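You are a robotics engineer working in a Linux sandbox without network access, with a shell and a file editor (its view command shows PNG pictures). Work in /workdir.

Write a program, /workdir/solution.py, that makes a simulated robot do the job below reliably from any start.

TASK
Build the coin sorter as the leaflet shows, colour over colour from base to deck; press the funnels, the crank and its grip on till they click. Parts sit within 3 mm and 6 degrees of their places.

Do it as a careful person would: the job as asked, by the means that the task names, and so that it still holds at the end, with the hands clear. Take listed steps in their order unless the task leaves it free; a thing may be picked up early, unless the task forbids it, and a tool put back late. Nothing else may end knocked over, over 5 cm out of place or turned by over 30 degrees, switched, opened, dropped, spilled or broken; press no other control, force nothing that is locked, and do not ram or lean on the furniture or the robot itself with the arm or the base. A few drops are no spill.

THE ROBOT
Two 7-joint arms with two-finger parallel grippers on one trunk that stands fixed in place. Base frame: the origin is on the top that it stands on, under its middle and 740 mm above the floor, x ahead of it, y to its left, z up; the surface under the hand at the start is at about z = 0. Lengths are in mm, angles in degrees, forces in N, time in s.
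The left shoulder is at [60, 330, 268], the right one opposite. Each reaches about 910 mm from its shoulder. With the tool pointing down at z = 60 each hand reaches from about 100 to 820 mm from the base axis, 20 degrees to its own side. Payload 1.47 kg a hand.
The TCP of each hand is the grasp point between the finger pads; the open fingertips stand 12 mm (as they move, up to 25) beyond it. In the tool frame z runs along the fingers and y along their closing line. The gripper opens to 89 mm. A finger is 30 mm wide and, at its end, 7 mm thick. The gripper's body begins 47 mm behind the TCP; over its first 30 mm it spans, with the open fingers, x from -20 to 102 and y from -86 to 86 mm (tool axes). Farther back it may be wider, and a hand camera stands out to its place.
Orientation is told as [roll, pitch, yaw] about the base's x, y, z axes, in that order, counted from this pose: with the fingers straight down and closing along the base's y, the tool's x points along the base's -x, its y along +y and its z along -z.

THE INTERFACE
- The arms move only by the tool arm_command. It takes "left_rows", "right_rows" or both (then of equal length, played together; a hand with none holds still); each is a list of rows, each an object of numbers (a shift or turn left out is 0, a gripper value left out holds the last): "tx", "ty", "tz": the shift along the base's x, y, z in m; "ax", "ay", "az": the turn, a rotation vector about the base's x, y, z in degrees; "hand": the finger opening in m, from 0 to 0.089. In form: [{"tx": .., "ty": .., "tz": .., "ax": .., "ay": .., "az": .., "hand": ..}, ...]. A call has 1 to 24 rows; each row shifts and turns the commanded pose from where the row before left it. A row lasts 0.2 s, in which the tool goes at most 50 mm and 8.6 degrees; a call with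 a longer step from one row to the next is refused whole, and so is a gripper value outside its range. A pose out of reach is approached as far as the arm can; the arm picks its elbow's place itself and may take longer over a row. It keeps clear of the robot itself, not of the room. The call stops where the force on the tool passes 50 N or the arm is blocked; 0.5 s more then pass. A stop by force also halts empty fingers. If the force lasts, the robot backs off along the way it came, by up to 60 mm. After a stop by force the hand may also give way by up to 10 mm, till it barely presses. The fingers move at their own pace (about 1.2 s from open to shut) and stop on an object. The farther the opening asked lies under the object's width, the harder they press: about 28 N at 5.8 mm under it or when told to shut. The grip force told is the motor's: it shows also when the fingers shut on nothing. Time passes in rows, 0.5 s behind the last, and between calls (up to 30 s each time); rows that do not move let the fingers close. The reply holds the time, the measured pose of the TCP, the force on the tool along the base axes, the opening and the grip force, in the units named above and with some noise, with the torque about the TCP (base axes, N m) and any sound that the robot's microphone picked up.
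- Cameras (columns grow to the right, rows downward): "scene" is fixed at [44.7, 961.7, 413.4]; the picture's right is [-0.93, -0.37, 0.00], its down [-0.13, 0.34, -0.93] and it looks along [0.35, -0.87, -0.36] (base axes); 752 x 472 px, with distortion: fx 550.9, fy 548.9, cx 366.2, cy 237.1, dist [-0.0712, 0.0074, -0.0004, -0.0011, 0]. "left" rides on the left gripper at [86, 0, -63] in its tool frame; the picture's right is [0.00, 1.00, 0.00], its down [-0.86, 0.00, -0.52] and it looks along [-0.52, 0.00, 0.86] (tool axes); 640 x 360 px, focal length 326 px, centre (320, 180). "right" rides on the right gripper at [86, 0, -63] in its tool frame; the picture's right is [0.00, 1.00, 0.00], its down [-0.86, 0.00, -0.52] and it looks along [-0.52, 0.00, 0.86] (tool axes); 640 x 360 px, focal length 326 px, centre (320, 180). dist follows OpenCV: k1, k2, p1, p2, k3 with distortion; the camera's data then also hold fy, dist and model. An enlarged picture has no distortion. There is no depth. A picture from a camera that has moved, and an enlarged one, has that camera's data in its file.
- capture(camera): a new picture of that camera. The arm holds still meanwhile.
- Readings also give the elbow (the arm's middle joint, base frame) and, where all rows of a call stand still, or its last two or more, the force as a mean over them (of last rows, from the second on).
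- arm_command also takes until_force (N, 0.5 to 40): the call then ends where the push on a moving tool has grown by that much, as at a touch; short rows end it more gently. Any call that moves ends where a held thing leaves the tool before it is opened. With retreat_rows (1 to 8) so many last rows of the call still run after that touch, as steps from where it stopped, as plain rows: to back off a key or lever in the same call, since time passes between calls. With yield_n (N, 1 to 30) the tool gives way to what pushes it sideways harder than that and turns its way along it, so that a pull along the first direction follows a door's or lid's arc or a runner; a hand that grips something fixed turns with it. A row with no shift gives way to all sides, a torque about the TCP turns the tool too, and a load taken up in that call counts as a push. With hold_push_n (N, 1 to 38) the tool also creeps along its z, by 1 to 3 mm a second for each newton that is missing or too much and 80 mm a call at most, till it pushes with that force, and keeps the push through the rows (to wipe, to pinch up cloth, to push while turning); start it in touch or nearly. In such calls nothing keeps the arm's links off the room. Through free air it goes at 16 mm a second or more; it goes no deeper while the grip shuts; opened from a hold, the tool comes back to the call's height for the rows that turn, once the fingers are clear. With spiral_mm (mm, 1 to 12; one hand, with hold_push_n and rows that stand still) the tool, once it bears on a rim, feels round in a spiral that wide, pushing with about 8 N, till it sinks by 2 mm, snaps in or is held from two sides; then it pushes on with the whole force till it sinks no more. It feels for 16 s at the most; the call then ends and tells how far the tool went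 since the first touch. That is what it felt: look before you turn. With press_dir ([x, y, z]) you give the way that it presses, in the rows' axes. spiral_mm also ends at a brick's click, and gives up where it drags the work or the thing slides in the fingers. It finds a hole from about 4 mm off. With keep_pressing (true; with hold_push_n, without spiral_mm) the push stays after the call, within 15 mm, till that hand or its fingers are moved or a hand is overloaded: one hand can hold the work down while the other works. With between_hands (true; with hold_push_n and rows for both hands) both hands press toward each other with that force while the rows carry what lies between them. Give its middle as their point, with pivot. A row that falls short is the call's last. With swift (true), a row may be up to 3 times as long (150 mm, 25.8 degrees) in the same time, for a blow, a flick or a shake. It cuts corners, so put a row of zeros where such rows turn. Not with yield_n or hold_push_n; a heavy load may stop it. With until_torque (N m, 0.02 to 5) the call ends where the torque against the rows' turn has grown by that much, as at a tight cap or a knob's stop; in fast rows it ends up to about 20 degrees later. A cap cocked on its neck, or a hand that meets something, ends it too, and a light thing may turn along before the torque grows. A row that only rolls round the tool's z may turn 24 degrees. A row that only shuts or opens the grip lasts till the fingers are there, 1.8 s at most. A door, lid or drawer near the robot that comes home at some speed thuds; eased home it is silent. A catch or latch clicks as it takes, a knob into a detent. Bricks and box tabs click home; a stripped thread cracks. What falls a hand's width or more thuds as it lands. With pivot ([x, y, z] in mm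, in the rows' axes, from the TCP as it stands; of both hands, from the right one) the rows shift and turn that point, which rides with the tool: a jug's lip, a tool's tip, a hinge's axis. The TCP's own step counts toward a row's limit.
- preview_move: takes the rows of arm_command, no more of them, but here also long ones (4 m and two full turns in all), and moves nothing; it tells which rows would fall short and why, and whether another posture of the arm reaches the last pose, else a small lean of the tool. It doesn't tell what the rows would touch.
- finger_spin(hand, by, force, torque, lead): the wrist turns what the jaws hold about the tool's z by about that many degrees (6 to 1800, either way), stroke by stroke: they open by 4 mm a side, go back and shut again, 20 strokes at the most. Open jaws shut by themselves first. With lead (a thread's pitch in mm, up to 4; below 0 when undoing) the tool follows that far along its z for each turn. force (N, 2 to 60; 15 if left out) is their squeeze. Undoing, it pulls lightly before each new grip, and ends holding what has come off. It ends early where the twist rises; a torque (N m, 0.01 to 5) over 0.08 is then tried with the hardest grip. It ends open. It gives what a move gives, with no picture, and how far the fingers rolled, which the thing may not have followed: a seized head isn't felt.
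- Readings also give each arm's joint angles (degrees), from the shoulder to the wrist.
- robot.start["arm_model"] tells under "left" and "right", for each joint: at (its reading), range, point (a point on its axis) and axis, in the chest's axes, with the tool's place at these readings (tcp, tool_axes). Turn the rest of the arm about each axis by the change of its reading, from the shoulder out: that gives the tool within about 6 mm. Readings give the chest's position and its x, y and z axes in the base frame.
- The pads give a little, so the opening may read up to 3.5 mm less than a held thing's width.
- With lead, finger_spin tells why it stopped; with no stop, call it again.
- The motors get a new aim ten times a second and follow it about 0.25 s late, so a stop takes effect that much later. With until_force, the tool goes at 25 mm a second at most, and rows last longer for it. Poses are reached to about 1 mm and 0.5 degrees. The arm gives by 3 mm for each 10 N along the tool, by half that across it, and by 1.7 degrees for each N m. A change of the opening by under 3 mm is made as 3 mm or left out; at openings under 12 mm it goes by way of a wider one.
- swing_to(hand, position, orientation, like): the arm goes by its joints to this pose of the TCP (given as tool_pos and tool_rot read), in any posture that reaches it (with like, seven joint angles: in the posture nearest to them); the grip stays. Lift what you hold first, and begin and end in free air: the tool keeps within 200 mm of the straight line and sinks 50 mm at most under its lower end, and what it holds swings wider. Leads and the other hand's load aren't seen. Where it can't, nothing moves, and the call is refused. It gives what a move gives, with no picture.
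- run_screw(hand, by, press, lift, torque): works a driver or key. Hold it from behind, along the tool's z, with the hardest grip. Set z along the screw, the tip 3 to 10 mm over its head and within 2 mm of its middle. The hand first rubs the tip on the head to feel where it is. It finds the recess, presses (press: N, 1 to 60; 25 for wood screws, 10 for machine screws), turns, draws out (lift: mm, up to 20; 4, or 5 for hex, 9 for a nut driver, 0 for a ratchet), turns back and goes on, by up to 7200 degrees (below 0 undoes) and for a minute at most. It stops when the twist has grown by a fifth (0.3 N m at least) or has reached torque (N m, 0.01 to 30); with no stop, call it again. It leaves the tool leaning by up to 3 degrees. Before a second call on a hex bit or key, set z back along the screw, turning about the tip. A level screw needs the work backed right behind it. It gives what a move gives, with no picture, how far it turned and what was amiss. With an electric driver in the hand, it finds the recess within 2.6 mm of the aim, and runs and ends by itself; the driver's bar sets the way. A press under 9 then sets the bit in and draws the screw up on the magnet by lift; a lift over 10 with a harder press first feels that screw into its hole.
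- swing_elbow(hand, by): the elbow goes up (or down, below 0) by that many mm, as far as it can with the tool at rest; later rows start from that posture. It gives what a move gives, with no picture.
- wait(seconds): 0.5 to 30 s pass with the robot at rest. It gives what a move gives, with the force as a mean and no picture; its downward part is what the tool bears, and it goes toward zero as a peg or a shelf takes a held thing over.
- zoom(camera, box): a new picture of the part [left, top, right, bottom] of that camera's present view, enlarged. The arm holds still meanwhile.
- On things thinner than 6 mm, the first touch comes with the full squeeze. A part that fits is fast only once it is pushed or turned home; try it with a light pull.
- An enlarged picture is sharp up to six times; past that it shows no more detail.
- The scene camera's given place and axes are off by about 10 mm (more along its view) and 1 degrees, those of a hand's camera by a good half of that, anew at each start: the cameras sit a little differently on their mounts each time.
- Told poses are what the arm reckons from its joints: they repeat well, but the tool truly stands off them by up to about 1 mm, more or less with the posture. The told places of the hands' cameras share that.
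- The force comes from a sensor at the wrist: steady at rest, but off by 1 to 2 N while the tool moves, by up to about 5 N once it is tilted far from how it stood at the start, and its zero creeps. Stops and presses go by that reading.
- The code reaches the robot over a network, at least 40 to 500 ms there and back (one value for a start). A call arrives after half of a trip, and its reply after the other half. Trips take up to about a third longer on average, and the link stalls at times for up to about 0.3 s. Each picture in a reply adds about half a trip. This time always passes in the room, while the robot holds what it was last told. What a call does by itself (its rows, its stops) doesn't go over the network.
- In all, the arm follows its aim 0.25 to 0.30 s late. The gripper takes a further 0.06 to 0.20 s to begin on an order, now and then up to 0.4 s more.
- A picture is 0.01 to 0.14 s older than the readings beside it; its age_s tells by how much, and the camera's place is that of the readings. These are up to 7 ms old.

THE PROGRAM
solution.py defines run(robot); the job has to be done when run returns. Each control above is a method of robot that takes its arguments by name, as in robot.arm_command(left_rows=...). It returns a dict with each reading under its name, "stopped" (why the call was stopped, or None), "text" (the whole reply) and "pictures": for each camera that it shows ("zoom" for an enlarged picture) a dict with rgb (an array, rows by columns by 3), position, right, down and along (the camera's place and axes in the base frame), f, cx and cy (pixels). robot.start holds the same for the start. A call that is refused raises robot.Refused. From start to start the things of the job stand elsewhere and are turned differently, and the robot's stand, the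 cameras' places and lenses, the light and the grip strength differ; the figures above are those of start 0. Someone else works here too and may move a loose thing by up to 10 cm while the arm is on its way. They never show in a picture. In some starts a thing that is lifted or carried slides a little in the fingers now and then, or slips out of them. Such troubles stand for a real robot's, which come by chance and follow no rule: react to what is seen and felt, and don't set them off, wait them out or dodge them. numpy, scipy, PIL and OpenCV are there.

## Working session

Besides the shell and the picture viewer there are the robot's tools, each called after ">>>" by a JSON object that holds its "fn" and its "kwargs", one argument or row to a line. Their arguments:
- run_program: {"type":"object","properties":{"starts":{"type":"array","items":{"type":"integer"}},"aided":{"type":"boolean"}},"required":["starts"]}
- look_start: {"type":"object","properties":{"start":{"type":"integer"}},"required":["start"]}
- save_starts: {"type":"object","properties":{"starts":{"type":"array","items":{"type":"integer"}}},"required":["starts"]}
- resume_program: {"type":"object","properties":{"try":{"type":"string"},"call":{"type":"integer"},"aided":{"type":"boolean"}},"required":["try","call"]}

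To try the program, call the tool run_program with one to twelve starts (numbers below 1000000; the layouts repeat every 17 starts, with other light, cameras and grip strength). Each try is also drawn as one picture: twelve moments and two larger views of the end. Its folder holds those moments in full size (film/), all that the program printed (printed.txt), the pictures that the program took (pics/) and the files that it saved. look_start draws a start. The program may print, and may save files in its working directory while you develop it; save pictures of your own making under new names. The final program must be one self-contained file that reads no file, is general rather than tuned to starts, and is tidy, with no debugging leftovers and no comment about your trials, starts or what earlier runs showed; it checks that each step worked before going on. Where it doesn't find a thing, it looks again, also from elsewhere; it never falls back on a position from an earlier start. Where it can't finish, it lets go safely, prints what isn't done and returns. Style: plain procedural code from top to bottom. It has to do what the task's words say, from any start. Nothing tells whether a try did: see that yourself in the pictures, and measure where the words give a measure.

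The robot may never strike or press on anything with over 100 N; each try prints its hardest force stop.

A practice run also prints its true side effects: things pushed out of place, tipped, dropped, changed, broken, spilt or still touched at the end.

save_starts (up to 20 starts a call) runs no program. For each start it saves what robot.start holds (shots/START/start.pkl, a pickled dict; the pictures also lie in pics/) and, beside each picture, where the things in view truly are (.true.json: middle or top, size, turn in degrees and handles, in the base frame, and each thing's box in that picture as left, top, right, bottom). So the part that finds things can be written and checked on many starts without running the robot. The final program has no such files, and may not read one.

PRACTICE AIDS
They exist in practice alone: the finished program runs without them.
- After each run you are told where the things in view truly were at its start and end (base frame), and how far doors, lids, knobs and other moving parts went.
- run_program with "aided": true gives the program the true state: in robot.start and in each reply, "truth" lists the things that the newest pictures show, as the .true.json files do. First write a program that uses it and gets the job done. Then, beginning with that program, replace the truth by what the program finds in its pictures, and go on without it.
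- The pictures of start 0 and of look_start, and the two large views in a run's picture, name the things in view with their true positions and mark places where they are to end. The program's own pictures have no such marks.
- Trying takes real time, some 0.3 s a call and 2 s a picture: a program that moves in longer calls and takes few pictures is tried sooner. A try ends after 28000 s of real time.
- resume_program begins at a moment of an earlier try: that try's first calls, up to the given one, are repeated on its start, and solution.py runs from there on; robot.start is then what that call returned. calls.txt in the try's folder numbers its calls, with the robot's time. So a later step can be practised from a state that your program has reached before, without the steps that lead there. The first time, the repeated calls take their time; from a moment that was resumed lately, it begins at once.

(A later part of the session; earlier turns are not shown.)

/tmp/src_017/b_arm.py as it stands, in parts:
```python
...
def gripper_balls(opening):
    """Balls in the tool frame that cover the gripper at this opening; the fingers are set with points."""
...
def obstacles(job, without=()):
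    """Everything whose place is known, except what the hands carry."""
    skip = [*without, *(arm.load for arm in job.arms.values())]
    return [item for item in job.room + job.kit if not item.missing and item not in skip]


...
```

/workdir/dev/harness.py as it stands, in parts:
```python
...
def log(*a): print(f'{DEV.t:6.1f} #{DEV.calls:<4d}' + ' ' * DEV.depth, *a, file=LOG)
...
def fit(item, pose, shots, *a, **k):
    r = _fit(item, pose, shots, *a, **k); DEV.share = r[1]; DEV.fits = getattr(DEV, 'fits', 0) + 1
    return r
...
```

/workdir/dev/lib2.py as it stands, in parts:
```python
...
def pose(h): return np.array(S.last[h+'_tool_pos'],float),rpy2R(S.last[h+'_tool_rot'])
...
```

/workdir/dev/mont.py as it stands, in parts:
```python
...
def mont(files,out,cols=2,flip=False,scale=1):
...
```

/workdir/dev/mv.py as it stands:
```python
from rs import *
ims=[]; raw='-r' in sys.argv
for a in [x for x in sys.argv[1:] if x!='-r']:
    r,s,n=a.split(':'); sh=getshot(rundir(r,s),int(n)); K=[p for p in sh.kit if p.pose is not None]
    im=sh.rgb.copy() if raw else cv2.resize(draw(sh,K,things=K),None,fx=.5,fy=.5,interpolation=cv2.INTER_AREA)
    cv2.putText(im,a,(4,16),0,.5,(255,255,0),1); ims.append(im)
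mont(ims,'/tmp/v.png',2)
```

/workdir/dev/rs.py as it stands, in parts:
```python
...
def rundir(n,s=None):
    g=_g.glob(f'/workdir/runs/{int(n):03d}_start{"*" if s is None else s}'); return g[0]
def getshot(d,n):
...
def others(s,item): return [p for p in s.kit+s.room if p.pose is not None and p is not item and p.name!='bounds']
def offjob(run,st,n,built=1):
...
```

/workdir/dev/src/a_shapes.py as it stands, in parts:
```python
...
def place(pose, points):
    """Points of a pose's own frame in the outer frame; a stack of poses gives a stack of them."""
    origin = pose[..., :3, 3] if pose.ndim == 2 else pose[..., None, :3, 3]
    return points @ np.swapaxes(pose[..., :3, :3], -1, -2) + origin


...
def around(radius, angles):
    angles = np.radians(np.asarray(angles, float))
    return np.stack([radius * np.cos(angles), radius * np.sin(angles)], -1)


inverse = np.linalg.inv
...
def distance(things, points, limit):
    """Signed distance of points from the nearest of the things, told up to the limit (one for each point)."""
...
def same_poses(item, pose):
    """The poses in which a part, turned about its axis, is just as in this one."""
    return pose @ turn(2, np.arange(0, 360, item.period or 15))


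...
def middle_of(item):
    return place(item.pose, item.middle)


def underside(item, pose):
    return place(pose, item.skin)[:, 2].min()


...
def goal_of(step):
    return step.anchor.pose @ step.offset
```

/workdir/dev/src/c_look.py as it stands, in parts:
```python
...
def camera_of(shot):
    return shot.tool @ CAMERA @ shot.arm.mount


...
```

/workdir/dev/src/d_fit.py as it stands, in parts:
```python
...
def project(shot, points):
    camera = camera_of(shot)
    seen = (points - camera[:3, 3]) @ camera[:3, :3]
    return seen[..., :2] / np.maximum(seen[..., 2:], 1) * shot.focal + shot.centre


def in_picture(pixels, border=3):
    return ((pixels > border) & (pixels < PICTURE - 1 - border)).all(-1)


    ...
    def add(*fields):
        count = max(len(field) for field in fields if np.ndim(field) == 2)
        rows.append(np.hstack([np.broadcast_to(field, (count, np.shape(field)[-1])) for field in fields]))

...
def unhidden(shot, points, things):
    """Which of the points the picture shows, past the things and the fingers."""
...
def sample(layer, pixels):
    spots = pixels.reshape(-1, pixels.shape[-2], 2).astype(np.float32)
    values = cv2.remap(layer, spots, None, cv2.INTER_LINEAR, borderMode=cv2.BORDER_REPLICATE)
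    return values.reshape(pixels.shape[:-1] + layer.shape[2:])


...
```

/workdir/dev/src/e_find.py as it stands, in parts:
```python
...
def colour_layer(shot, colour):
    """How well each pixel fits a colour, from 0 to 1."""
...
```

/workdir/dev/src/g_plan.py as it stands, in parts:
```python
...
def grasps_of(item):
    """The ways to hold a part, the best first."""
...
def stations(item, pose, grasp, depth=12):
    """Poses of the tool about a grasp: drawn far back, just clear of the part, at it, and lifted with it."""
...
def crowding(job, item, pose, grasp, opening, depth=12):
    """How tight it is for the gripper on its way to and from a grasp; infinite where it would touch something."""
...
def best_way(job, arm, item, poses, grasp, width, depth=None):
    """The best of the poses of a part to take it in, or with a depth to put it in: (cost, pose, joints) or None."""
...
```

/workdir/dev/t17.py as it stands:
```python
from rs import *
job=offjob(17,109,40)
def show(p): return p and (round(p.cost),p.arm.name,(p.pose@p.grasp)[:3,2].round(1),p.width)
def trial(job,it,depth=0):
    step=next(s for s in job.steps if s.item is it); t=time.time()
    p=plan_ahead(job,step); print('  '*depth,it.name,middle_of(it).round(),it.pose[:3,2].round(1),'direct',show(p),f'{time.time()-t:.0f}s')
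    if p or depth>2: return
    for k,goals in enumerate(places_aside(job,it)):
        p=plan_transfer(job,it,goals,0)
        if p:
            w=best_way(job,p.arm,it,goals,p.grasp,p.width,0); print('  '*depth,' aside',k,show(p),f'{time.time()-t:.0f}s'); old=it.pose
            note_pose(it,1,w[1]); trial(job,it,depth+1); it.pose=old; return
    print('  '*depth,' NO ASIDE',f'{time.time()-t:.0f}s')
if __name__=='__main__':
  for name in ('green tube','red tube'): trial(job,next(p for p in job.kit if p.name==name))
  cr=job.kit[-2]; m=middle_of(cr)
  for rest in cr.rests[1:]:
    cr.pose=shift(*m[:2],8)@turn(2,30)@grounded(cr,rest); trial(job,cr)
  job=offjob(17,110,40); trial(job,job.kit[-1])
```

```bash
cd /workdir/dev; cat > tr.py <<'E'
import glob,re,sys
import numpy as np
kind=sys.argv[1]
for f in sorted(sum((glob.glob(f'/workdir/runs/{r}_*/log.txt') for r in sys.argv[2:]),[])):
    cur=None;b=[]
    for l in open(f):
        m=re.search(r'> do_step (.*)',l)
        if m: cur=m.group(1).strip()
        m=re.search(r'bear (\d+): at \[(.*?)\] aim .* F \[(.*?)\]',l)
        if m: b.append((float(m.group(2).split()[2]),float(m.group(3).split()[2])))
        m=re.search(r'push_home <\[(.*?)\] z\[(.*?)\].*?= (\S+) .*>(.*)',l)
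        if m:
            if kind in cur:
                z=float(m.group(1).split()[2])
                print(f[14:26],'tz',m.group(2).split()[2],' '.join(f'{a-z:.1f}/{F:.0f}' for a,F in b)[:130],'=',m.group(3),m.group(4))
            b=[]
E
python tr.py grip 017 018; python tr.py crank 018 | head -12; python tr.py 'red funnel' 018 | head -12
```

```text
017_start102 tz 1 7.9/0 7.6/2 5.4/-0 3.5/-0 1.2/0 0.1/3 0.0/7 -0.2/9 -0.5/15 = True snap 
017_start103 tz -54 8.7/-0 7.5/-0 6.4/-0 5.0/0 3.9/-0 2.7/0 1.8/4 1.8/4 1.5/8 1.2/11 = True snap 
017_start106 tz -20 8.0/0 7.6/2 5.7/0 3.6/0 1.7/0 0.8/4 0.6/9 0.4/12 = True snap 
017_start108 tz -100 0.9/1 0.8/3 0.7/7 0.6/13 = True snap 
017_start110 tz -100 14.3/0 14.2/4 14.2/9 14.5/15 14.4/20 14.3/23 14.2/24 12.0/22 11.9/24 = False  
017_start110 tz -100 13.4/0 13.3/4 13.1/9 13.2/15 13.2/20 13.1/24 13.0/24 12.9/26 = False  
017_start110 tz -100 14.8/0 14.8/4 14.7/9 15.0/15 15.0/20 15.0/24 14.9/24 14.8/26 = False  
017_start110 tz -100 15.4/0 15.3/4 15.3/9 15.4/15 15.3/20 15.3/24 15.2/25 15.2/25 = False  
017_start110 tz -100 16.4/0 16.3/4 16.2/8 16.1/14 16.2/19 16.2/24 16.1/26 16.0/27 = False  
017_start110 tz -100 16.4/1 16.3/4 16.2/8 16.2/13 16.3/19 16.2/24 16.1/25 15.9/24 = False  
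017_start110 tz -100 16.0/1 16.0/4 15.9/8 15.9/14 15.9/19 15.8/24 15.6/25 15.6/25 = False  
017_start110 tz -100 15.0/0 14.9/4 14.9/7 14.9/15 14.8/18 14.6/24 14.5/25 14.4/26 = False  
017_start110 tz -100 14.9/0 14.8/4 14.7/7 14.9/15 14.8/20 14.7/23 14.6/25 14.6/25 = False  
017_start110 tz -100 16.1/0 16.0/4 16.0/9 15.9/13 15.9/20 15.8/24 15.7/25 15.6/24 = False  
017_start110 tz -100 16.0/0 15.9/4 15.8/9 15.8/15 15.8/20 15.9/23 15.6/25 15.5/26 = False  
017_start110 tz -100 16.0/0 15.9/4 15.9/8 15.8/13 15.8/18 15.7/24 15.5/25 15.5/26 = False  
017_start110 tz -100 16.1/0 16.2/3 16.1/9 15.8/15 15.7/20 15.6/23 15.5/25 15.5/27 = False  
017_start110 tz -100 15.7/1 15.6/4 15.7/8 15.6/14 15.5/18 14.9/23 14.4/23 14.0/24 = False  
017_start110 tz -100 15.1/0 15.0/4 14.7/9 14.7/13 15.1/18 15.0/24 14.8/24 14.7/26 = False  
017_start110 tz -100 15.6/0 15.6/4 15.5/9 15.5/13 15.5/19 15.4/24 15.3/25 15.3/27 = False  
017_start110 tz -100 16.1/0 16.0/4 16.0/10 16.0/13 15.9/19 15.9/24 15.7/25 15.6/27 = False  
017_start110 tz -100 16.4/0 16.3/4 16.1/8 16.1/15 16.2/18 16.1/24 16.0/25 16.0/26 = False  
017_start110 tz -100 17.1/0 16.9/4 16.9/9 17.0/15 17.0/18 16.9/23 16.9/25 16.8/26 = False  
017_start110 tz -100 17.8/0 17.7/4 17.7/10 17.7/14 17.6/19 17.5/24 17.5/26 17.4/24 = False  
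017_start110 tz -99 18.2/0 18.1/4 18.1/9 18.0/13 18.0/19 17.8/23 17.6/25 17.6/24 = False  
017_start110 tz -100 14.2/0 14.2/4 14.1/7 14.1/15 14.1/20 14.0/24 13.9/25 13.8/26 = False  
017_start110 tz -100 14.8/0 14.7/4 14.7/7 14.6/15 14.5/20 14.5/23 14.4/24 14.2/26 = False  
017_start110 tz -100 15.0/0 14.9/4 14.9/8 14.9/15 14.9/20 14.9/24 14.8/25 14.7/25 = False  
017_start110 tz -100 14.9/0 14.8/4 14.8/9 14.8/13 14.5/20 14.5/23 14.3/25 14.3/26 = False  
017_start110 tz -100 15.7/0 15.7/4 15.7/9 15.6/13 15.6/20 15.4/23 15.3/24 15.2/26 = False  
017_start110 tz -100 14.9/1 14.8/4 14.8/7 14.8/13 14.7/19 14.5/24 14.5/26 14.4/25 = False  
017_start110 tz -100 16.0/0 15.9/4 15.9/7 15.9/15 15.9/20 15.7/22 15.6/24 15.5/26 = False  
017_start110 tz -100 15.7/0 15.7/4 15.6/7 15.6/13 15.5/19 15.3/24 15.2/25 15.0/27 = False  
017_start110 tz -100 16.1/0 16.0/3 16.0/9 16.1/15 16.1/20 16.0/24 15.9/25 15.8/26 = False  
017_start110 tz -100 16.7/0 16.7/4 16.6/9 16.6/15 16.6/20 16.6/24 16.5/25 16.4/26 = False  
017_start110 tz -100 17.5/0 17.4/4 17.4/8 17.5/15 17.5/18 16.5/22 16.1/24 15.6/24 15.1/24 = False  
017_start110 tz -100 16.3/0 16.1/4 16.0/7 16.0/13 15.8/18 15.0/22 14.8/23 14.6/25 14.5/24 = False  
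017_start110 tz -100 13.3/0 13.1/4 13.1/10 13.0/14 13.1/19 13.0/24 13.0/26 12.9/25 = False  
017_start110 tz -100 13.2/1 13.1/4 13.1/10 13.2/14 13.2/19 13.1/24 13.0/26 13.0/26 = False  
017_start111 tz -26 9.6/0 9.2/3 9.1/6 8.5/11 2.4/-0 1.1/5 0.4/11 = True snap 
017_start112 tz -24 2.2/2 2.0/4 1.9/8 1.4/14 = True snap 
018_start105 tz -50 2.6/2 2.5/4 2.3/9 2.2/12 = 1.12 snap 
018_start109 tz -70 1.3/1 1.2/3 0.9/10 0.8/11 = 0.11 snap 
018_start113 tz -100 8.1/0 8.0/3 3.2/-0 1.3/3 1.1/7 1.1/11 0.9/15 = 0.06 snap 
018_start114 tz -27 8.9/-0 7.7/-0 6.5/-0 5.5/0 4.3/0 3.4/-0 2.1/-0 1.7/3 1.6/6 1.6/11 = 0.39 snap 
018_start115 tz -26 10.2/1 10.1/3 10.0/6 9.3/11 9.0/12 8.1/16 6.9/16 5.1/16 4.8/18 4.2/22 3.6/22 3.5/23 = 3.25  
018_start116 tz -100 1.8/0 1.6/4 1.6/8 1.3/14 = 0.34 snap 
018_start117 tz -50 2.0/2 1.9/3 1.7/8 1.6/13 = 0.54 snap 
018_start118 tz -26 9.7/0 9.6/2 9.6/7 9.5/11 9.4/15 9.1/20 9.0/22 8.9/25 = 8.89  
018_start118 tz -26 9.7/0 9.3/2 9.2/5 9.0/9 8.4/15 1.2/3 0.9/9 0.4/13 = -0.41 snap 
018_start102 tz -100 0.2/3 0.3/5 0.2/10 0.1/14 0.2/19 = -0.89 snap 
018_start105 tz -100 0.0/1 0.1/4 0.1/8 0.2/14 0.1/19 = -0.67 snap 
018_start107 tz -100 0.6/0 0.6/4 0.5/10 0.4/14 0.4/19 = -0.63 snap 
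018_start109 tz -100 0.6/0 0.5/4 0.3/9 0.3/14 0.3/20 = -0.57 snap 
018_start110 tz -100 0.3/1 0.3/4 0.2/8 0.2/14 0.2/19 = -0.77 snap 
018_start113 tz -94 0.4/3 0.3/4 0.2/9 0.0/15 -0.2/21 = -1.00 snap 
018_start114 tz -100 0.4/0 0.3/4 0.1/10 0.1/13 0.0/19 = -0.71 snap 
018_start115 tz -100 0.5/0 0.4/4 0.3/8 0.3/15 0.2/18 = -0.66 snap 
018_start116 tz -94 -1.4/-0 -2.7/0 -2.8/4 -2.9/9 -3.1/16 -3.2/20 = -4.20 snap 
018_start117 tz -100 0.3/1 -0.1/4 -0.2/8 0.0/13 -0.1/18 = -0.93 snap 
018_start118 tz -95 0.9/1 0.8/3 0.7/8 0.8/12 0.9/17 = -0.17 snap 
018_start102 tz -96 6.4/0 4.3/-0 2.4/-0 1.6/3 1.6/5 1.4/8 1.2/14 = 0.26 snap 
018_start105 tz -97 1.1/1 0.9/4 0.7/9 0.5/14 = -0.79 snap 
018_start107 tz -97 5.8/-0 3.5/0 1.8/0 0.9/3 0.9/4 0.8/7 0.5/12 0.2/17 = -1.48 snap 
018_start109 tz -97 6.3/-0 4.0/0 2.0/0 1.1/3 1.1/4 0.9/8 0.8/13 0.4/17 = -0.59 snap 
018_start110 tz -100 7.1/0 7.1/3 2.1/0 1.8/5 1.7/7 1.5/12 1.1/16 = -0.06 snap 
018_start113 tz -86 5.9/0 4.0/-0 3.1/0 1.4/1 1.1/4 1.0/8 0.5/13 0.1/16 = -0.54 snap 
018_start114 tz -86 1.5/-0 1.4/3 1.3/7 1.1/12 0.6/16 = -0.96 snap 
018_start115 tz -71 1.6/1 1.4/3 1.1/8 0.7/14 = -0.49 snap 
018_start116 tz -96 5.5/0 5.5/4 5.4/7 5.2/14 5.0/19 4.0/21 = -3.99 snap 
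018_start117 tz -100 6.8/0 5.0/0 2.8/0 1.7/2 1.6/5 1.4/9 1.1/14 = -0.57 snap 
018_start118 tz -97 7.4/0 6.5/1 3.7/0 1.9/1 1.6/4 1.3/8 1.1/12 0.6/16 = -0.49 snap 
```

```bash
cd /workdir/runs/018_start111; sed -n 137,143p log.txt | cut -c1-220; cd ../018_start107; sed -n 215,260p log.txt | grep -v "bear \|follow\|spare_places\|withdraw\|measure_load\|touch" | cut -c1-190 | head -30; cd /workdir/dev; cat > t20.py <<'E'
from t17 import *
job=offjob(18,107,54,built=1); it=job.kit[1]; step=job.steps[0]
print(it.pose.round(1))
poses=same_poses(it,it.pose); goals=same_poses(it,goal_of(step))
for g in grasps_of(it):
    r=[]
    for arm in job.arms.values():
        nt=sum(np.isfinite(crowding(job,it,p,g.pose,g.width+14)) for p in poses if (p@g.pose)[2,2]<.1)
        npu=sum(np.isfinite(crowding(job,it,p,g.pose,g.width+10)) for p in goals if (p@g.pose)[2,2]<.1)
        t=best_way(job,arm,it,poses,g.pose,g.width); p=best_way(job,arm,it,goals,g.pose,g.width,12)
        r.append((arm.name,nt,t and round(t[0]),npu,p and round(p[0])))
    print(round(g.cost),g.pose[:3,2].round(2),r)
E
OMP_NUM_THREADS=1 python t20.py
```

```text
 578.3 #326    carry right = <[500. 260.   0.] z[  0   0 100] a-90.0> [  15.   42.   36.   96.   95.   33. -138.] 
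 579.5 #328    measure_load shot66 d [-0.2 -0.3  0.2] [ 0.1 -0.1  0.5] share 0.81 fits 2 w 24.8
 587.8 #330       | arm_command stopped in row 11 (right hand): touch 
 594.8 #332    carry right = <[507.7   4.   12.4] z[-87  50   0] a-75.0> [ 11.  19.  39. 110. -32.  57. -84.] 
 596.0 #334    measure_load shot67 d [-0.3 -0.1  0.1] [ 0.1 -0.2  0.2] share 0.86 fits 2 w 24.8
 605.1 #336       | arm_command stopped in row 15 (right hand): touch 
 610.9 #341    follow green tube shot68 = True q0.82 <[509.7   7.2  12.6] z[-87  49   0] a110.5> 
 829.3 #471    carry right = None [ 80.  -8.  -0. 137.  -0.  51. 110.] 
 834.0 #473    carry right = <[ 527.7 -316.    12.4] z[-87  50   0] a78.4> [ 41.  -3. -36. 131.  -2.  51.  36.] 
 851.3 #482   set_aside green tube = True  [3s]
 851.3 #482   plan_transfer green tube = None  
 851.3 #482   > set_aside green tube
 851.3 #482    plan_transfer green tube = plan right c117 tool <[ 489.5 -292.6   27.4] z[   0    0 -100] a-30.3> q[ 24.  -3. -19. 132.  -1.  51.  36.]  
 872.4 #495    carry right = None [ 22.  -3. -17. 131.  -1.  51.  36.] 
 876.4 #497    carry right = <[167.7  44.   12.4] z[-87  50   0] a78.4> [ 90.  -8. -10. 137.  -2.  51. 111.] 
 885.0 #501   set_aside green tube !! the green tube cannot be set aside
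 885.0 #501  do_step green tube !! the green tube cannot be set aside
 887.3 #503  > put_back right
 890.8 #505   carry right = <[ 527.3 -314.9   12.5] z[-86  51   0] a-120.1> [ 28.   5. -18. 119. -10.  67.  51.] 
 900.3 #509   carry right = None [ 20.  18. -17. 102.   5.  86.  40.] 
 902.9 #510   carry right = <[ 527.7 -364.    12.4] z[-87 -50   0] a138.4> [ 18.  13. -22. 107.  -6.  80. -27.] 
 923.4 #519  > fell_into_place green tube
 923.4 #519  fell_into_place green tube = False  
 923.4 #519  > locate green tube
 931.8 #525   check_loose_parts  = None ['green tube'] 
 931.8 #525   find green tube 91-92 (0.77,<[ 500.5 -379.4    0.3] z[  0   0 100] a6.3>) [1s]
 945.2 #532   inspect green tube = True shot94 q0.66 <[ 500.4 -380.     0.4] z[  0   0 100] a-6.7> 
 945.2 #532  locate green tube = True  [3s]
 945.2 #532  > do_step green tube
 945.2 #532   plan_transfer green tube = plan right c48 tool <[ 500.4 -380.    63.3] z[   0    0 -100] a-156.7> q[-98. -19.  88. 128.  24.  55. 132.]  
 967.7 #546   carry right = <[419.1  15.3   9.6] z[  0   0 100] a61.1> [-66. -26. 101. 112.  29.  65. 142.] 
 973.2 #549   measure_anchor base = True 0.83 <[381.4  35.2   0.8] z[  0   0 100] a106.1> 
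 984.9 #558   push_home <[418.4  12.8  72.8] z[  -4   -4 -100] a-119.1> = -2.72 <[419.2  13.8  70.2] z[  -4   -4 -100] a-119.1> 
[[   0.     0.5   -0.9  528.1]
 [   0.    -0.9   -0.5 -284.9]
 [  -1.     0.    -0.    12.7]
 [   0.     0.     0.     1. ]]
0 [ 0.  0. -1.] [('right', np.int64(0), None, np.int64(24), 19), ('left', np.int64(0), None, np.int64(24), 20)]
12 [-0.26  0.   -0.97] [('right', np.int64(0), None, np.int64(24), 20), ('left', np.int64(0), None, np.int64(24), 21)]
17 [ 0.26  0.   -0.97] [('right', np.int64(0), None, np.int64(24), 21), ('left', np.int64(0), None, np.int64(24), 19)]
24 [-0.5   0.   -0.87] [('right', np.int64(0), None, np.int64(24), 21), ('left', np.int64(0), None, np.int64(24), 24)]
29 [ 0.5   0.   -0.87] [('right', np.int64(0), None, np.int64(22), 25), ('left', np.int64(0), None, np.int64(22), 24)]
36 [-0.71  0.   -0.71] [('right', np.int64(0), None, np.int64(10), 23), ('left', np.int64(0), None, np.int64(10), 59)]
41 [ 0.71  0.   -0.71] [('right', np.int64(0), None, np.int64(6), 27), ('left', np.int64(0), None, np.int64(6), 55)]
48 [-0.87  0.   -0.5 ] [('right', np.int64(0), None, np.int64(2), 31), ('left', np.int64(0), None, np.int64(2), None)]
53 [ 0.87  0.   -0.5 ] [('right', np.int64(0), None, np.int64(0), None), ('left', np.int64(0), None, np.int64(0), None)]
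60 [-0.97  0.   -0.26] [('right', np.int64(0), None, np.int64(1), 56), ('left', np.int64(0), None, np.int64(1), None)]
65 [ 0.97  0.   -0.26] [('right', np.int64(0), None, np.int64(0), None), ('left', np.int64(0), None, np.int64(0), None)]
72 [-1.  0. -0.] [('right', np.int64(0), None, np.int64(0), None), ('left', np.int64(0), None, np.int64(0), None)]
77 [1. 0. 0.] [('right', np.int64(1), 26, np.int64(0), None), ('left', np.int64(1), None, np.int64(0), None)]
186 [-0.71  0.    0.71] [('right', np.int64(0), None, 0, None), ('left', np.int64(0), None, 0, None)]
191 [0.71 0.   0.71] [('right', np.int64(0), None, 0, None), ('left', np.int64(0), None, 0, None)]
198 [-0.87  0.    0.5 ] [('right', np.int64(0), None, 0, None), ('left', np.int64(0), None, 0, None)]
203 [0.87 0.   0.5 ] [('right', np.int64(1), None, 0, None), ('left', np.int64(1), None, 0, None)]
210 [-0.97  0.    0.26] [('right', np.int64(1), 27, 0, None), ('left', np.int64(1), None, 0, None)]
215 [0.97 0.   0.26] [('right', np.int64(1), 27, 0, None), ('left', np.int64(1), None, 0, None)]
222 [-1.  0.  0.] [('right', np.int64(1), 38, np.int64(0), None), ('left', np.int64(1), None, np.int64(0), None)]
227 [ 1. -0. -0.] [('right', np.int64(0), None, np.int64(0), None), ('left', np.int64(0), None, np.int64(0), None)]
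```

```bash
cd /workdir/dev; cat > t20.py <<'E'
from t17 import *
job=offjob(18,107,54,built=1); it=job.kit[1]; step=job.steps[0]
print(it.pose.round(3), underside(it,it.pose))
poses=same_poses(it,it.pose)
for g in grasps_of(it)[5:13]:
    out=[]
    for k,p in enumerate(poses):
        far, near, tool, lifted = stations(it, p, g.pose)
        if tool[2,2]>.1: continue
        balls = gripper_balls(g.width+14)
        centres = place(np.array([far, near, (near + tool) / 2, tool, (tool + lifted) / 2, lifted]), balls[:, :3])
        radii = balls[:, 3] + 4 * (balls[:, 3] > 0)
        out.append((round((centres[..., 2] - radii).min(),2),k))
    print(round(g.cost),max(out))
E
OMP_NUM_THREADS=1 python t20.py
```

```text
[[   0.      0.5    -0.86  528.05]
 [   0.     -0.86   -0.5  -284.89]
 [  -1.      0.     -0.     12.71]
 [   0.      0.      0.      1.  ]] -1.5309251644168853e-07
36 (np.float64(-0.31), 12)
41 (np.float64(3.14), 0)
48 (np.float64(3.27), 12)
53 (np.float64(3.27), 0)
60 (np.float64(3.34), 12)
65 (np.float64(3.34), 0)
72 (np.float64(3.37), 12)
77 (np.float64(3.37), 0)
```

```bash
cd /workdir/dev; cat >> t20.py <<'E'
g=grasps_of(it)[8]; p=poses[0]
far, near, tool, lifted = stations(it, p, g.pose)
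centres = place(np.array([far, near, (near + tool) / 2, tool, (tool + lifted) / 2, lifted]), balls[:, :3])
for o in obstacles(job,[it]):
    d=(distance([o],centres,radii+20)-radii).min()
    if d<19: print(o.name,d,o.pose[:3,3].round(), o.pose[:3,:3].round(2))
E
OMP_NUM_THREADS=1 python t20.py | tail -8; OMP_NUM_THREADS=1 python mv.py 18:107:1 18:107:2 18:107:5 18:107:54
```

```text
72 (np.float64(3.37), 12)
77 (np.float64(3.37), 0)
pillar -21.695511052908977 [ 406. -337.    8.] [[ 1.   -0.08 -0.  ]
 [ 0.08  1.   -0.  ]
 [ 0.    0.    1.  ]]
pillar -6.539221206612208 [ 408. -271.    8.] [[ 1.    0.09 -0.  ]
 [-0.09  1.   -0.  ]
 [ 0.    0.    1.  ]]
```

View /tmp/v.png

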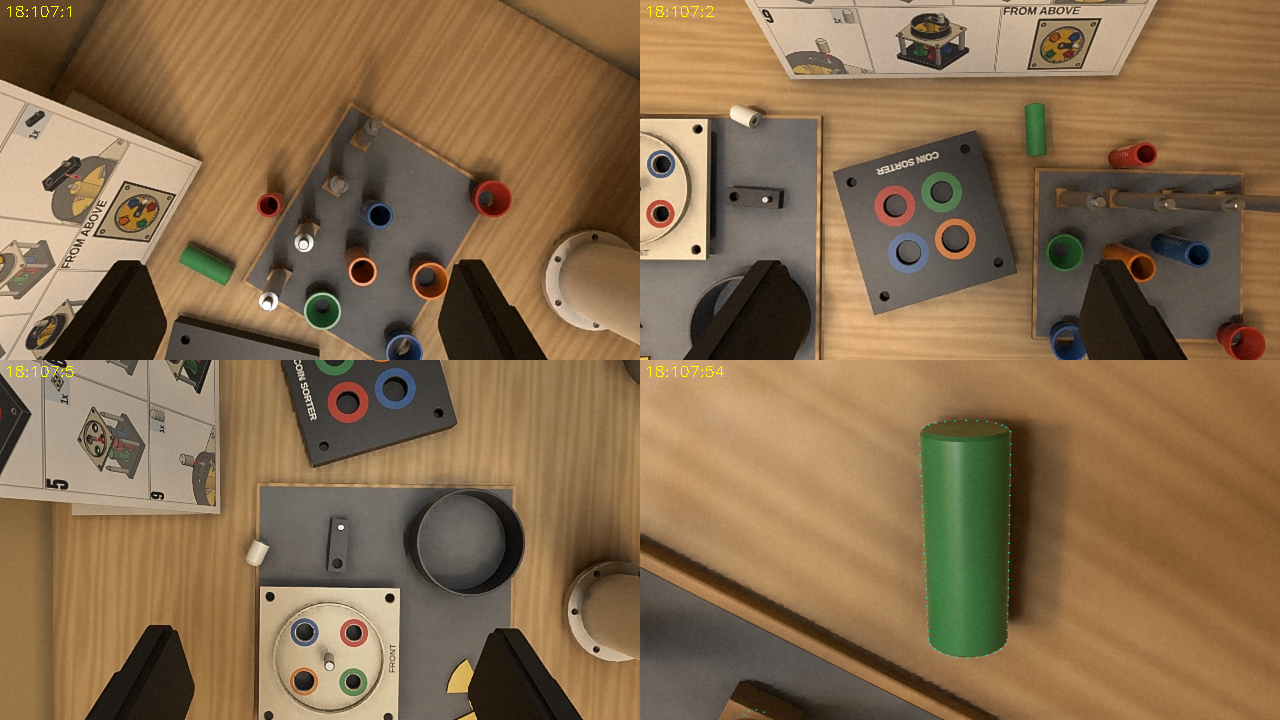

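```bash
cd /workdir/dev; cat > t21.py <<'E'
from rs import *
d=rundir(18,107); ims=[]
for n in range(28,147):
    s=getshot(d,n); g=s.kit[-1]
    if g.pose is None: continue
    p=project(s,middle_of(g)[None]); c=place(inverse(camera_of(s)),middle_of(g))
    if c[2]>0 and in_picture(p,10)[0] and unhidden(s,middle_of(g)[None],others(s,g))[0]:
        h=45*s.focal/c[2]; c=p[0]; M=np.array([[80/h,0,80-c[0]*80/h],[0,80/h,80-c[1]*80/h]]); im=cv2.warpAffine(s.rgb,M,(160,160),flags=cv2.INTER_CUBIC)
        cv2.putText(im,str(n),(4,16),0,.5,(255,255,0),1); ims.append(im)
mont(ims,'/tmp/v.png',7); print(len(ims))
E
OMP_NUM_THREADS=1 python t21.py; grep -n "do_step" ../runs/018_start107/log.txt | tail -22 | head -12 | cut -c1-80; grep -n "shot1[34]" ../runs/018_start107/log.txt | cut -c1-100 | tail -14
```

```text
9
353:1307.4 #778  > do_step pillar
364:1352.3 #807  > do_step pillar
374:1392.7 #833  > do_step deck
404:1460.5 #876  > do_step hopper ring
415:1508.5 #906  > do_step star wheel
426:1553.5 #936  > do_step crank
441:1606.0 #972  > do_step grip
444:1613.0 #976  do_step grip !! the grip does not lie as it did
464:1848.6 #1073 > do_step grip
469:1848.6 #1073 do_step grip !! the grip cannot be reached
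471:1853.2 #1076 > do_step grip
476:1853.2 #1076 do_step grip !! the grip cannot be reached
397:1434.2 #858   measure_load shot131 d [ 0.1 -0.1  0. ] [ 0.1 -0.1 -0.1] share 0.55 fits 19 w 11.9
403:1460.5 #876   sits_right deck (shot133,shot134) = True q0.76 off [ 0.5 -1.   0.4] (1.23,0.05) 
406:1471.0 #880   follow hopper ring shot135 = True q0.87 <[260.2 243.1   8.2] z[  0   0 100] a-16.5
407:1476.6 #883   follow hopper ring shot136 = True q0.82 <[260.3 243.1   8. ] z[  0   0 100] a-16.5
409:1494.3 #894   measure_load shot137 d [ 0.7 -0.6  7.1] [-0.1 -0.6 -0.3] share 0.87 fits 3 w 4.5
414:1508.5 #906   sits_right hopper ring (shot138) = True q0.79 off [0.1 0.2 0. ] (0.21,0.01) 
417:1515.1 #910   follow star wheel shot139 = True q0.89 <[218.9 437.1   7.4] z[  0   0 100] a60.0> 
418:1520.2 #913   follow star wheel shot140 = True q0.84 <[218.6 437.1   7.7] z[  0   0 100] a60.1> 
420:1537.6 #924   measure_load shot141 d [-0.  -0.4  0.1] [-0.1  0.3 -0. ] share 0.80 fits 2 w 25.9
425:1553.5 #936   sits_right star wheel (shot142) = True q0.81 off [-0.2 -0.3 -0.4] (0.55,0.06) 
428:1561.4 #940   follow crank shot143 = True q0.89 <[413.3 269.4   7.7] z[  0   0 100] a-94.5> 
429:1567.5 #943   follow crank shot144 = True q0.83 <[413.6 269.5   7.4] z[  0   0 100] a-94.6> 
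431:1583.8 #954   measure_load shot145 d [-0.3 -0.2 -0.1] [-0.  -0.1 -0.4] share 0.93 fits 2 w 22.0
443:1613.0 #976   follow grip shot146 = False q0.05 <[507.6 244.   18.1] z[42 91  0] a-114.8> 
```

View /tmp/v.png

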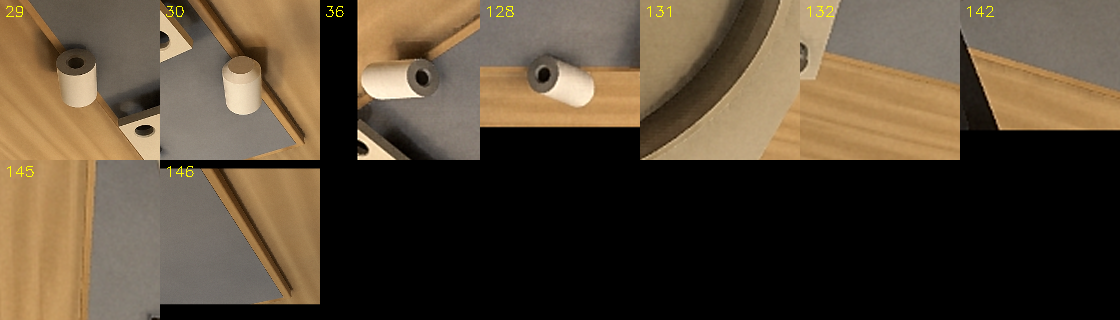

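```bash
cd /workdir/dev; sed -n 374,403p ../runs/018_start107/log.txt | grep -v "bear \|sits_right" | cut -c1-170;  OMP_NUM_THREADS=1 python mv.py 18:107:127 18:107:128 18:107:129 18:107:130
```

```text
1392.7 #833  > do_step deck
1392.7 #833   > look_over_base (funnel,pillar)
1401.5 #839    measure_anchor base = True 0.87 <[381.3  35.5  -0.5] z[  0   0 100] a106.0> 
1401.5 #839    measure_anchor base = True 0.87 <[381.3  35.5  -0.5] z[  0   0 100] a106.0> 
1401.5 #839    measure_anchor base = True 0.88 <[381.3  35.5  -0.5] z[  0   0 100] a106.0> 
1401.5 #839    measure_anchor base = True 0.88 <[381.3  35.5  -0.5] z[  0   0 100] a106.0> 
1401.5 #839    measure_anchor base = True 0.88 <[381.3  35.5  -0.5] z[  0   0 100] a106.0> 
1401.5 #839    measure_anchor base = True 0.88 <[381.3  35.5  -0.5] z[  0   0 100] a106.0> 
1401.5 #839    measure_anchor base = True 0.88 <[381.3  35.5  -0.5] z[  0   0 100] a106.0> 
1401.5 #839    measure_anchor base = True 0.88 <[381.3  35.5  -0.5] z[  0   0 100] a106.0> 
1401.5 #839    measure_anchor base = True 0.88 <[381.3  35.5  -0.5] z[  0   0 100] a106.0> 
1401.5 #839   plan_transfer deck = plan left c57 tool <[423.5 384.4  53.4] z[   0    0 -100] a-0.4> q[ -9. -14.   0. 144.   0.  51.  -9.]  
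1412.9 #844   follow deck shot129 = True q0.79 <[424.9 384.   20.4] z[  0   0 100] a-90.2> 
1418.0 #847   follow deck shot130 = True q0.68 <[425.1 384.   20.2] z[  0   0 100] a-90.2> 
1432.1 #855   carry left = <[381.3  35.4 106.5] z[  0   0 100] a106.0> [ -15.   -5.   57.  129.    5.   54. -125.] 
1434.2 #858   measure_load shot131 d [ 0.1 -0.1  0. ] [ 0.1 -0.1 -0.1] share 0.55 fits 19 w 11.9
1440.2 #861       | arm_command stopped in row 10 (left hand): touch 
1444.4 #865   push_home <[381.9  35.7 140.5] z[   0    0 -100] a-164.0> = 0.68 <[381.6  35.3 141.2] z[   0    0 -100] a-163.7> 
1450.0 #870   measure_anchor base = False 0.00 <[381.3  35.5  -0.5] z[  0   0 100] a106.0> 
1460.5 #876   measure_anchor base = True 0.82 <[380.8  35.   -0.6] z[  0   0 100] a106.5> 
```

View /tmp/v.png

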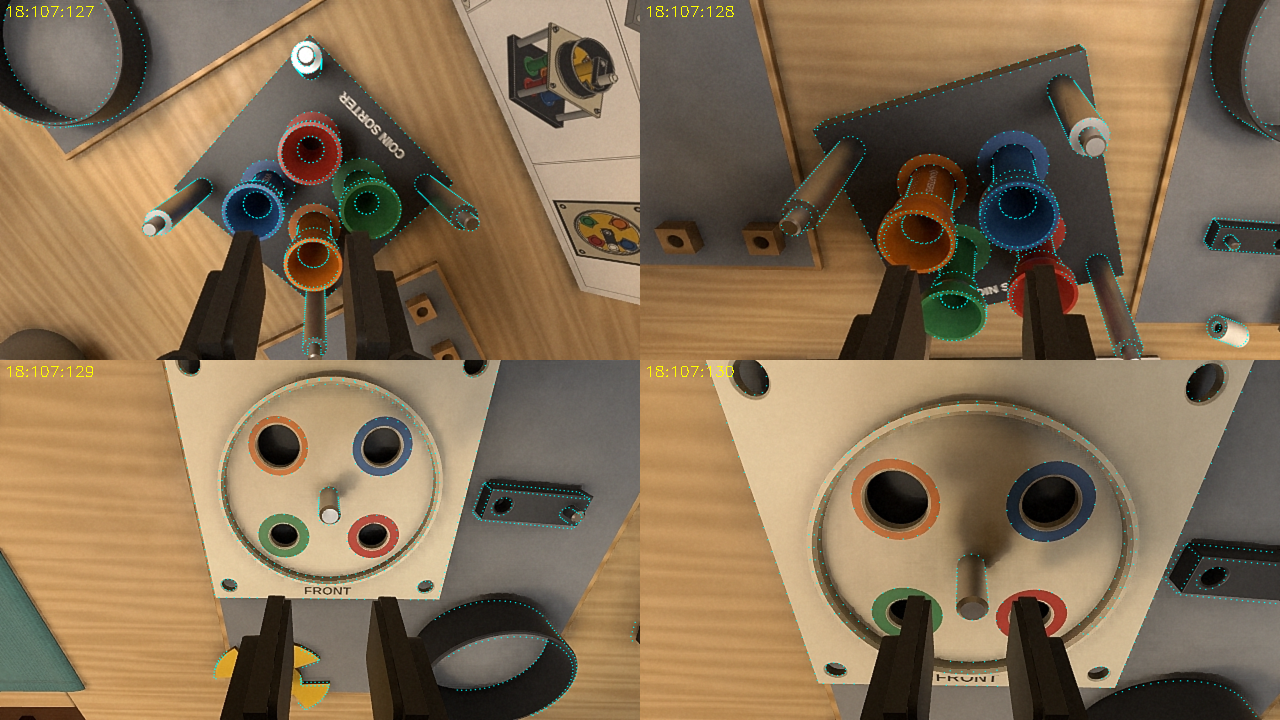

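```bash
cd /workdir/runs; for d in 016* 017* 018*; do s=${d#*start}; echo -n "$d L$((s%17)) "; grep -m1 "inspect grip" $d/log.txt | sed 's/.*q0/q0/' | cut -c1-60 | tr '\n' ' '; awk '/> do_step grip/{f=1} f&&/follow grip/{print; exit}' $d/log.txt | sed 's/.*= //' | cut -c1-45 | tr '\n' ' '; grep -c "> set_aside grip" $d/log.txt; done
```

```text
016_start0 L0 0
016_start1 L1 q0.70 <[499.5 112.9  10.9] z[68 74  0] a-132.7>  0
016_start2 L2 q0.71 <[482.9 259.7  18.9] z[-24  97   0] a-76.4>  True q0.99 <[481.3 261.3  19.2] z[-23  97   0 0
016_start4 L4 q0.61 <[498.2 224.6  10.5] z[ 97 -24   0] a166.4>  0
016_start5 L5 q0.74 <[506.7 244.4  18.2] z[43 90  0] a-115.5>  0
016_start6 L6 q0.74 <[517.8 201.1  10.7] z[-96 -27   0] a15.7>  1
017_start102 L0 q0.76 <[477.1  38.7  10.8] z[98 21  0] a-168.0>  True q0.92 <[ 491.6 -371.5   11.4] z[-86 -51  1
017_start103 L1 q0.71 <[500.  111.8  11.2] z[67 74  0] a-132.1>  True q0.88 <[500.4 111.6  11. ] z[67 74  0] a 0
017_start106 L4 q0.67 <[498.  225.3  11.2] z[ 97 -25   0] a165.6>  True q0.83 <[497.7 223.4  11.5] z[ 97 -25   0 0
017_start107 L5 q0.81 <[507.9 244.2  18. ] z[42 91  0] a-115.0>  0
017_start108 L6 q0.77 <[517.9 199.8  10.5] z[-96 -29   0] a16.7>  True q0.99 <[ 319.8 -359.7    2.1] z[  0   0  2
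017_start109 L7 q0.86 <[520.5 216.1  18.8] z[11 99  0] a-96.3>  0
017_start110 L8 q0.42 <[518.9 247.7   1.9] z[  0   0 100] a-2.3>  True q0.99 <[516.4 247.    5.2] z[  0   0 100 0
017_start111 L9 q0.86 <[536.7 172.   10.5] z[-95  32   0] a-18.6>  True q0.86 <[536.5 172.8  11.5] z[-95  32   0 0
017_start112 L10 q0.23 <[200.1 565.2  10.5] z[100   1   0] a-179.4> [2s] True q0.94 <[490.8 156.6  11.5] z[ 36 -93   0 0
017_start113 L11 q0.63 <[523.  141.8  13.1] z[-67 -74   0] a47.7>  2
018_start102 L0 q0.75 <[477.1  38.7  10.5] z[98 21  0] a-167.6>  9
018_start105 L3 q0.61 <[456.4 116.9  10.5] z[  -5 -100    0] a87.4>  True q0.87 <[455.5 115.8  10.9] z[  -2 -100   0
018_start107 L5 q0.72 <[507.6 244.   18.1] z[42 91  0] a-114.8>  False q0.05 <[507.6 244.   18.1] z[42 91  0]  7
018_start109 L7 q0.82 <[520.6 216.4  18.3] z[11 99  0] a-96.1>  True q0.96 <[518.9 216.8  19.7] z[11 99  0] a 0
018_start110 L8 q0.69 <[517.8 247.   29.2] z[   0    0 -100] a-1.1>  True q0.68 <[155.5 -62.8  11.2] z[-100    1   1
018_start111 L9 q0.76 <[536.3 171.4  10.5] z[-94  33   0] a-19.5>  0
018_start113 L11 q0.78 <[522.8 140.3  10.5] z[-66 -75   0] a-131.3>  True q0.84 <[139.4  80.    2. ] z[  0   0 100 1
018_start114 L12 q0.81 <[508.5 370.9  18.3] z[-64 -77   0] a-129.5>  True q0.93 <[506.  371.6  19.4] z[-64 -77   0 0
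018_start115 L13 q0.79 <[448.8  -0.2  10.9] z[ 91 -42   0] a-24.7> [2s] True q0.88 <[448.3  -0.2  13. ] z[ 91 -42   2 6
018_start116 L14 q0.49 <[492.1 325.    9.2] z[  0   0 100] a10.3>  True q0.89 <[489.4 324.9   9.2] z[ -1   0 100 0
018_start117 L15 q0.73 <[525.  339.9  18.3] z[-63  78   0] a128.8>  True q0.97 <[523.2 341.1  19.5] z[-62  78   0 0
018_start118 L16 q0.78 <[498.7 306.7  18.3] z[100   2   0] a-178.8>  True q0.79 <[498.5 308.7  19.1] z[100   2   0 0
```

```bash
cd /workdir/dev; cat > t22.py <<'E'
from rs import *
import re,glob
for d in sorted(glob.glob('/workdir/runs/018_*')):
    ns=set()
    for l in open(d+'/log.txt'):
        m=re.search(r'follow grip shot(\d+) = (\w+)',l)
        if m and (m.group(2)=='True' or '110' in d): ns.add(int(m.group(1)))
        m=re.search(r'inspect grip = True shot(\d+)',l)
        if m: ns|={int(m.group(1)),int(m.group(1))-1}
    out=[]
    for n in sorted(ns)[:16]:
        s=getshot(d,n); g=s.kit[-1]
        if g.pose is None: continue
        pose,share=fit(g,g.pose,[s],[4,4,2,.05,.05,5],others(s,g))
        if share<.5: continue
        colour_layer(s,'cream'); H,S,V=s.layers['hsv']
        P=project(s,place(pose,g.paint['cream'])); R=project(s,place(pose,g.middle)*(1,1,0)+np.c_[around(35,range(0,360,20)),np.zeros(18)])
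        f=lambda L,P: np.median(sample(L.astype(np.float32),P))
        out.append(f'{n}:{share:.2f} S{f(S,P):.2f}/{f(S,R):.2f} V{f(V,P):.2f}/{f(V,R):.2f}')
    print(d[-3:],' | '.join(out))
E
OMP_NUM_THREADS=1 python t22.py
```

```text
102 27:0.78 S0.23/0.46 V0.79/0.77 | 28:0.85 S0.04/0.29 V1.20/1.05 | 29:0.54 S0.16/0.43 V1.26/1.12 | 30:0.80 S0.20/0.46 V0.96/0.93 | 33:0.77 S0.23/0.17 V1.08/0.94 | 34:0.89 S0.24/0.20 V1.09/1.03
105 29:0.89 S0.24/0.46 V1.08/1.07 | 122:0.87 S0.19/0.45 V1.22/1.11 | 123:0.85 S0.28/0.47 V0.87/0.94
107 29:0.81 S0.28/0.16 V1.11/0.89 | 30:0.90 S0.12/0.42 V1.38/1.11
109 33:0.79 S0.19/0.14 V1.11/0.93 | 34:0.96 S0.09/0.09 V1.29/1.01 | 172:0.96 S0.06/0.23 V1.32/0.78 | 173:0.88 S0.05/0.23 V1.24/0.61
110 27:0.87 S0.30/0.50 V0.89/0.88 | 28:0.75 S0.20/0.41 V1.05/1.02 | 29:0.75 S0.32/0.43 V0.91/1.14 | 30:0.76 S0.33/0.43 V0.74/1.04 | 32:0.79 S0.15/0.39 V1.19/1.10 | 94:0.77 S0.34/0.54 V0.70/0.59 | 95:0.70 S0.47/0.57 V0.45/0.57 | 128:0.77 S0.24/0.42 V1.00/0.96 | 129:0.94 S0.35/0.58 V0.75/0.60 | 130:0.94 S0.35/0.56 V0.69/0.55 | 131:0.90 S0.47/0.58 V0.55/0.60 | 164:0.77 S0.24/0.41 V1.03/1.00 | 165:0.92 S0.35/0.60 V0.67/0.53 | 166:0.93 S0.36/0.54 V0.69/0.58 | 167:0.91 S0.45/0.55 V0.60/0.67 | 170:0.78 S0.25/0.42 V1.00/0.95
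111 29:0.96 S0.18/0.45 V1.19/1.11 | 30:0.74 S0.10/0.27 V1.29/1.21
113 29:0.83 S0.06/0.33 V1.21/0.94 | 30:0.83 S0.17/0.40 V0.88/0.71 | 31:0.97 S0.14/0.43 V1.22/1.11 | 32:0.87 S0.15/0.43 V0.84/0.73 | 34:0.83 S0.36/0.41 V0.80/0.99 | 106:0.84 S0.27/0.48 V0.98/0.80 | 226:0.79 S0.20/0.39 V0.90/0.83 | 227:0.73 S0.22/0.30 V0.83/1.06 | 228:0.74 S0.14/0.32 V1.02/0.91 | 229:0.79 S0.34/0.34 V0.67/0.90
114 29:0.84 S0.17/0.10 V1.42/0.86 | 30:0.67 S0.22/0.09 V1.11/0.92 | 101:0.84 S0.32/0.14 V0.97/0.81
115 29:0.79 S0.16/0.45 V0.96/0.77 | 30:0.90 S0.05/0.30 V1.29/1.14 | 108:0.76 S0.04/0.33 V1.13/1.02 | 109:0.72 S0.08/0.37 V0.96/0.90
116 32:0.84 S0.25/0.08 V0.78/0.74 | 118:0.81 S0.23/0.08 V0.85/0.73 | 119:0.82 S0.25/0.08 V0.80/0.73 | 120:0.83 S0.18/0.08 V1.19/0.75 | 121:0.71 S0.29/0.15 V0.73/0.70
117 27:0.95 S0.12/0.10 V1.34/0.84 | 28:0.81 S0.12/0.12 V1.27/0.94 | 98:0.97 S0.09/0.04 V1.46/0.92 | 99:0.88 S0.13/0.15 V1.10/0.75
118 27:0.80 S0.23/0.16 V0.92/0.63 | 28:0.92 S0.16/0.43 V1.09/0.72 | 101:0.80 S0.14/0.06 V0.94/0.67 | 106:0.82 S0.22/0.58 V0.89/0.30 | 107:0.90 S0.26/0.81 V0.80/0.29
```

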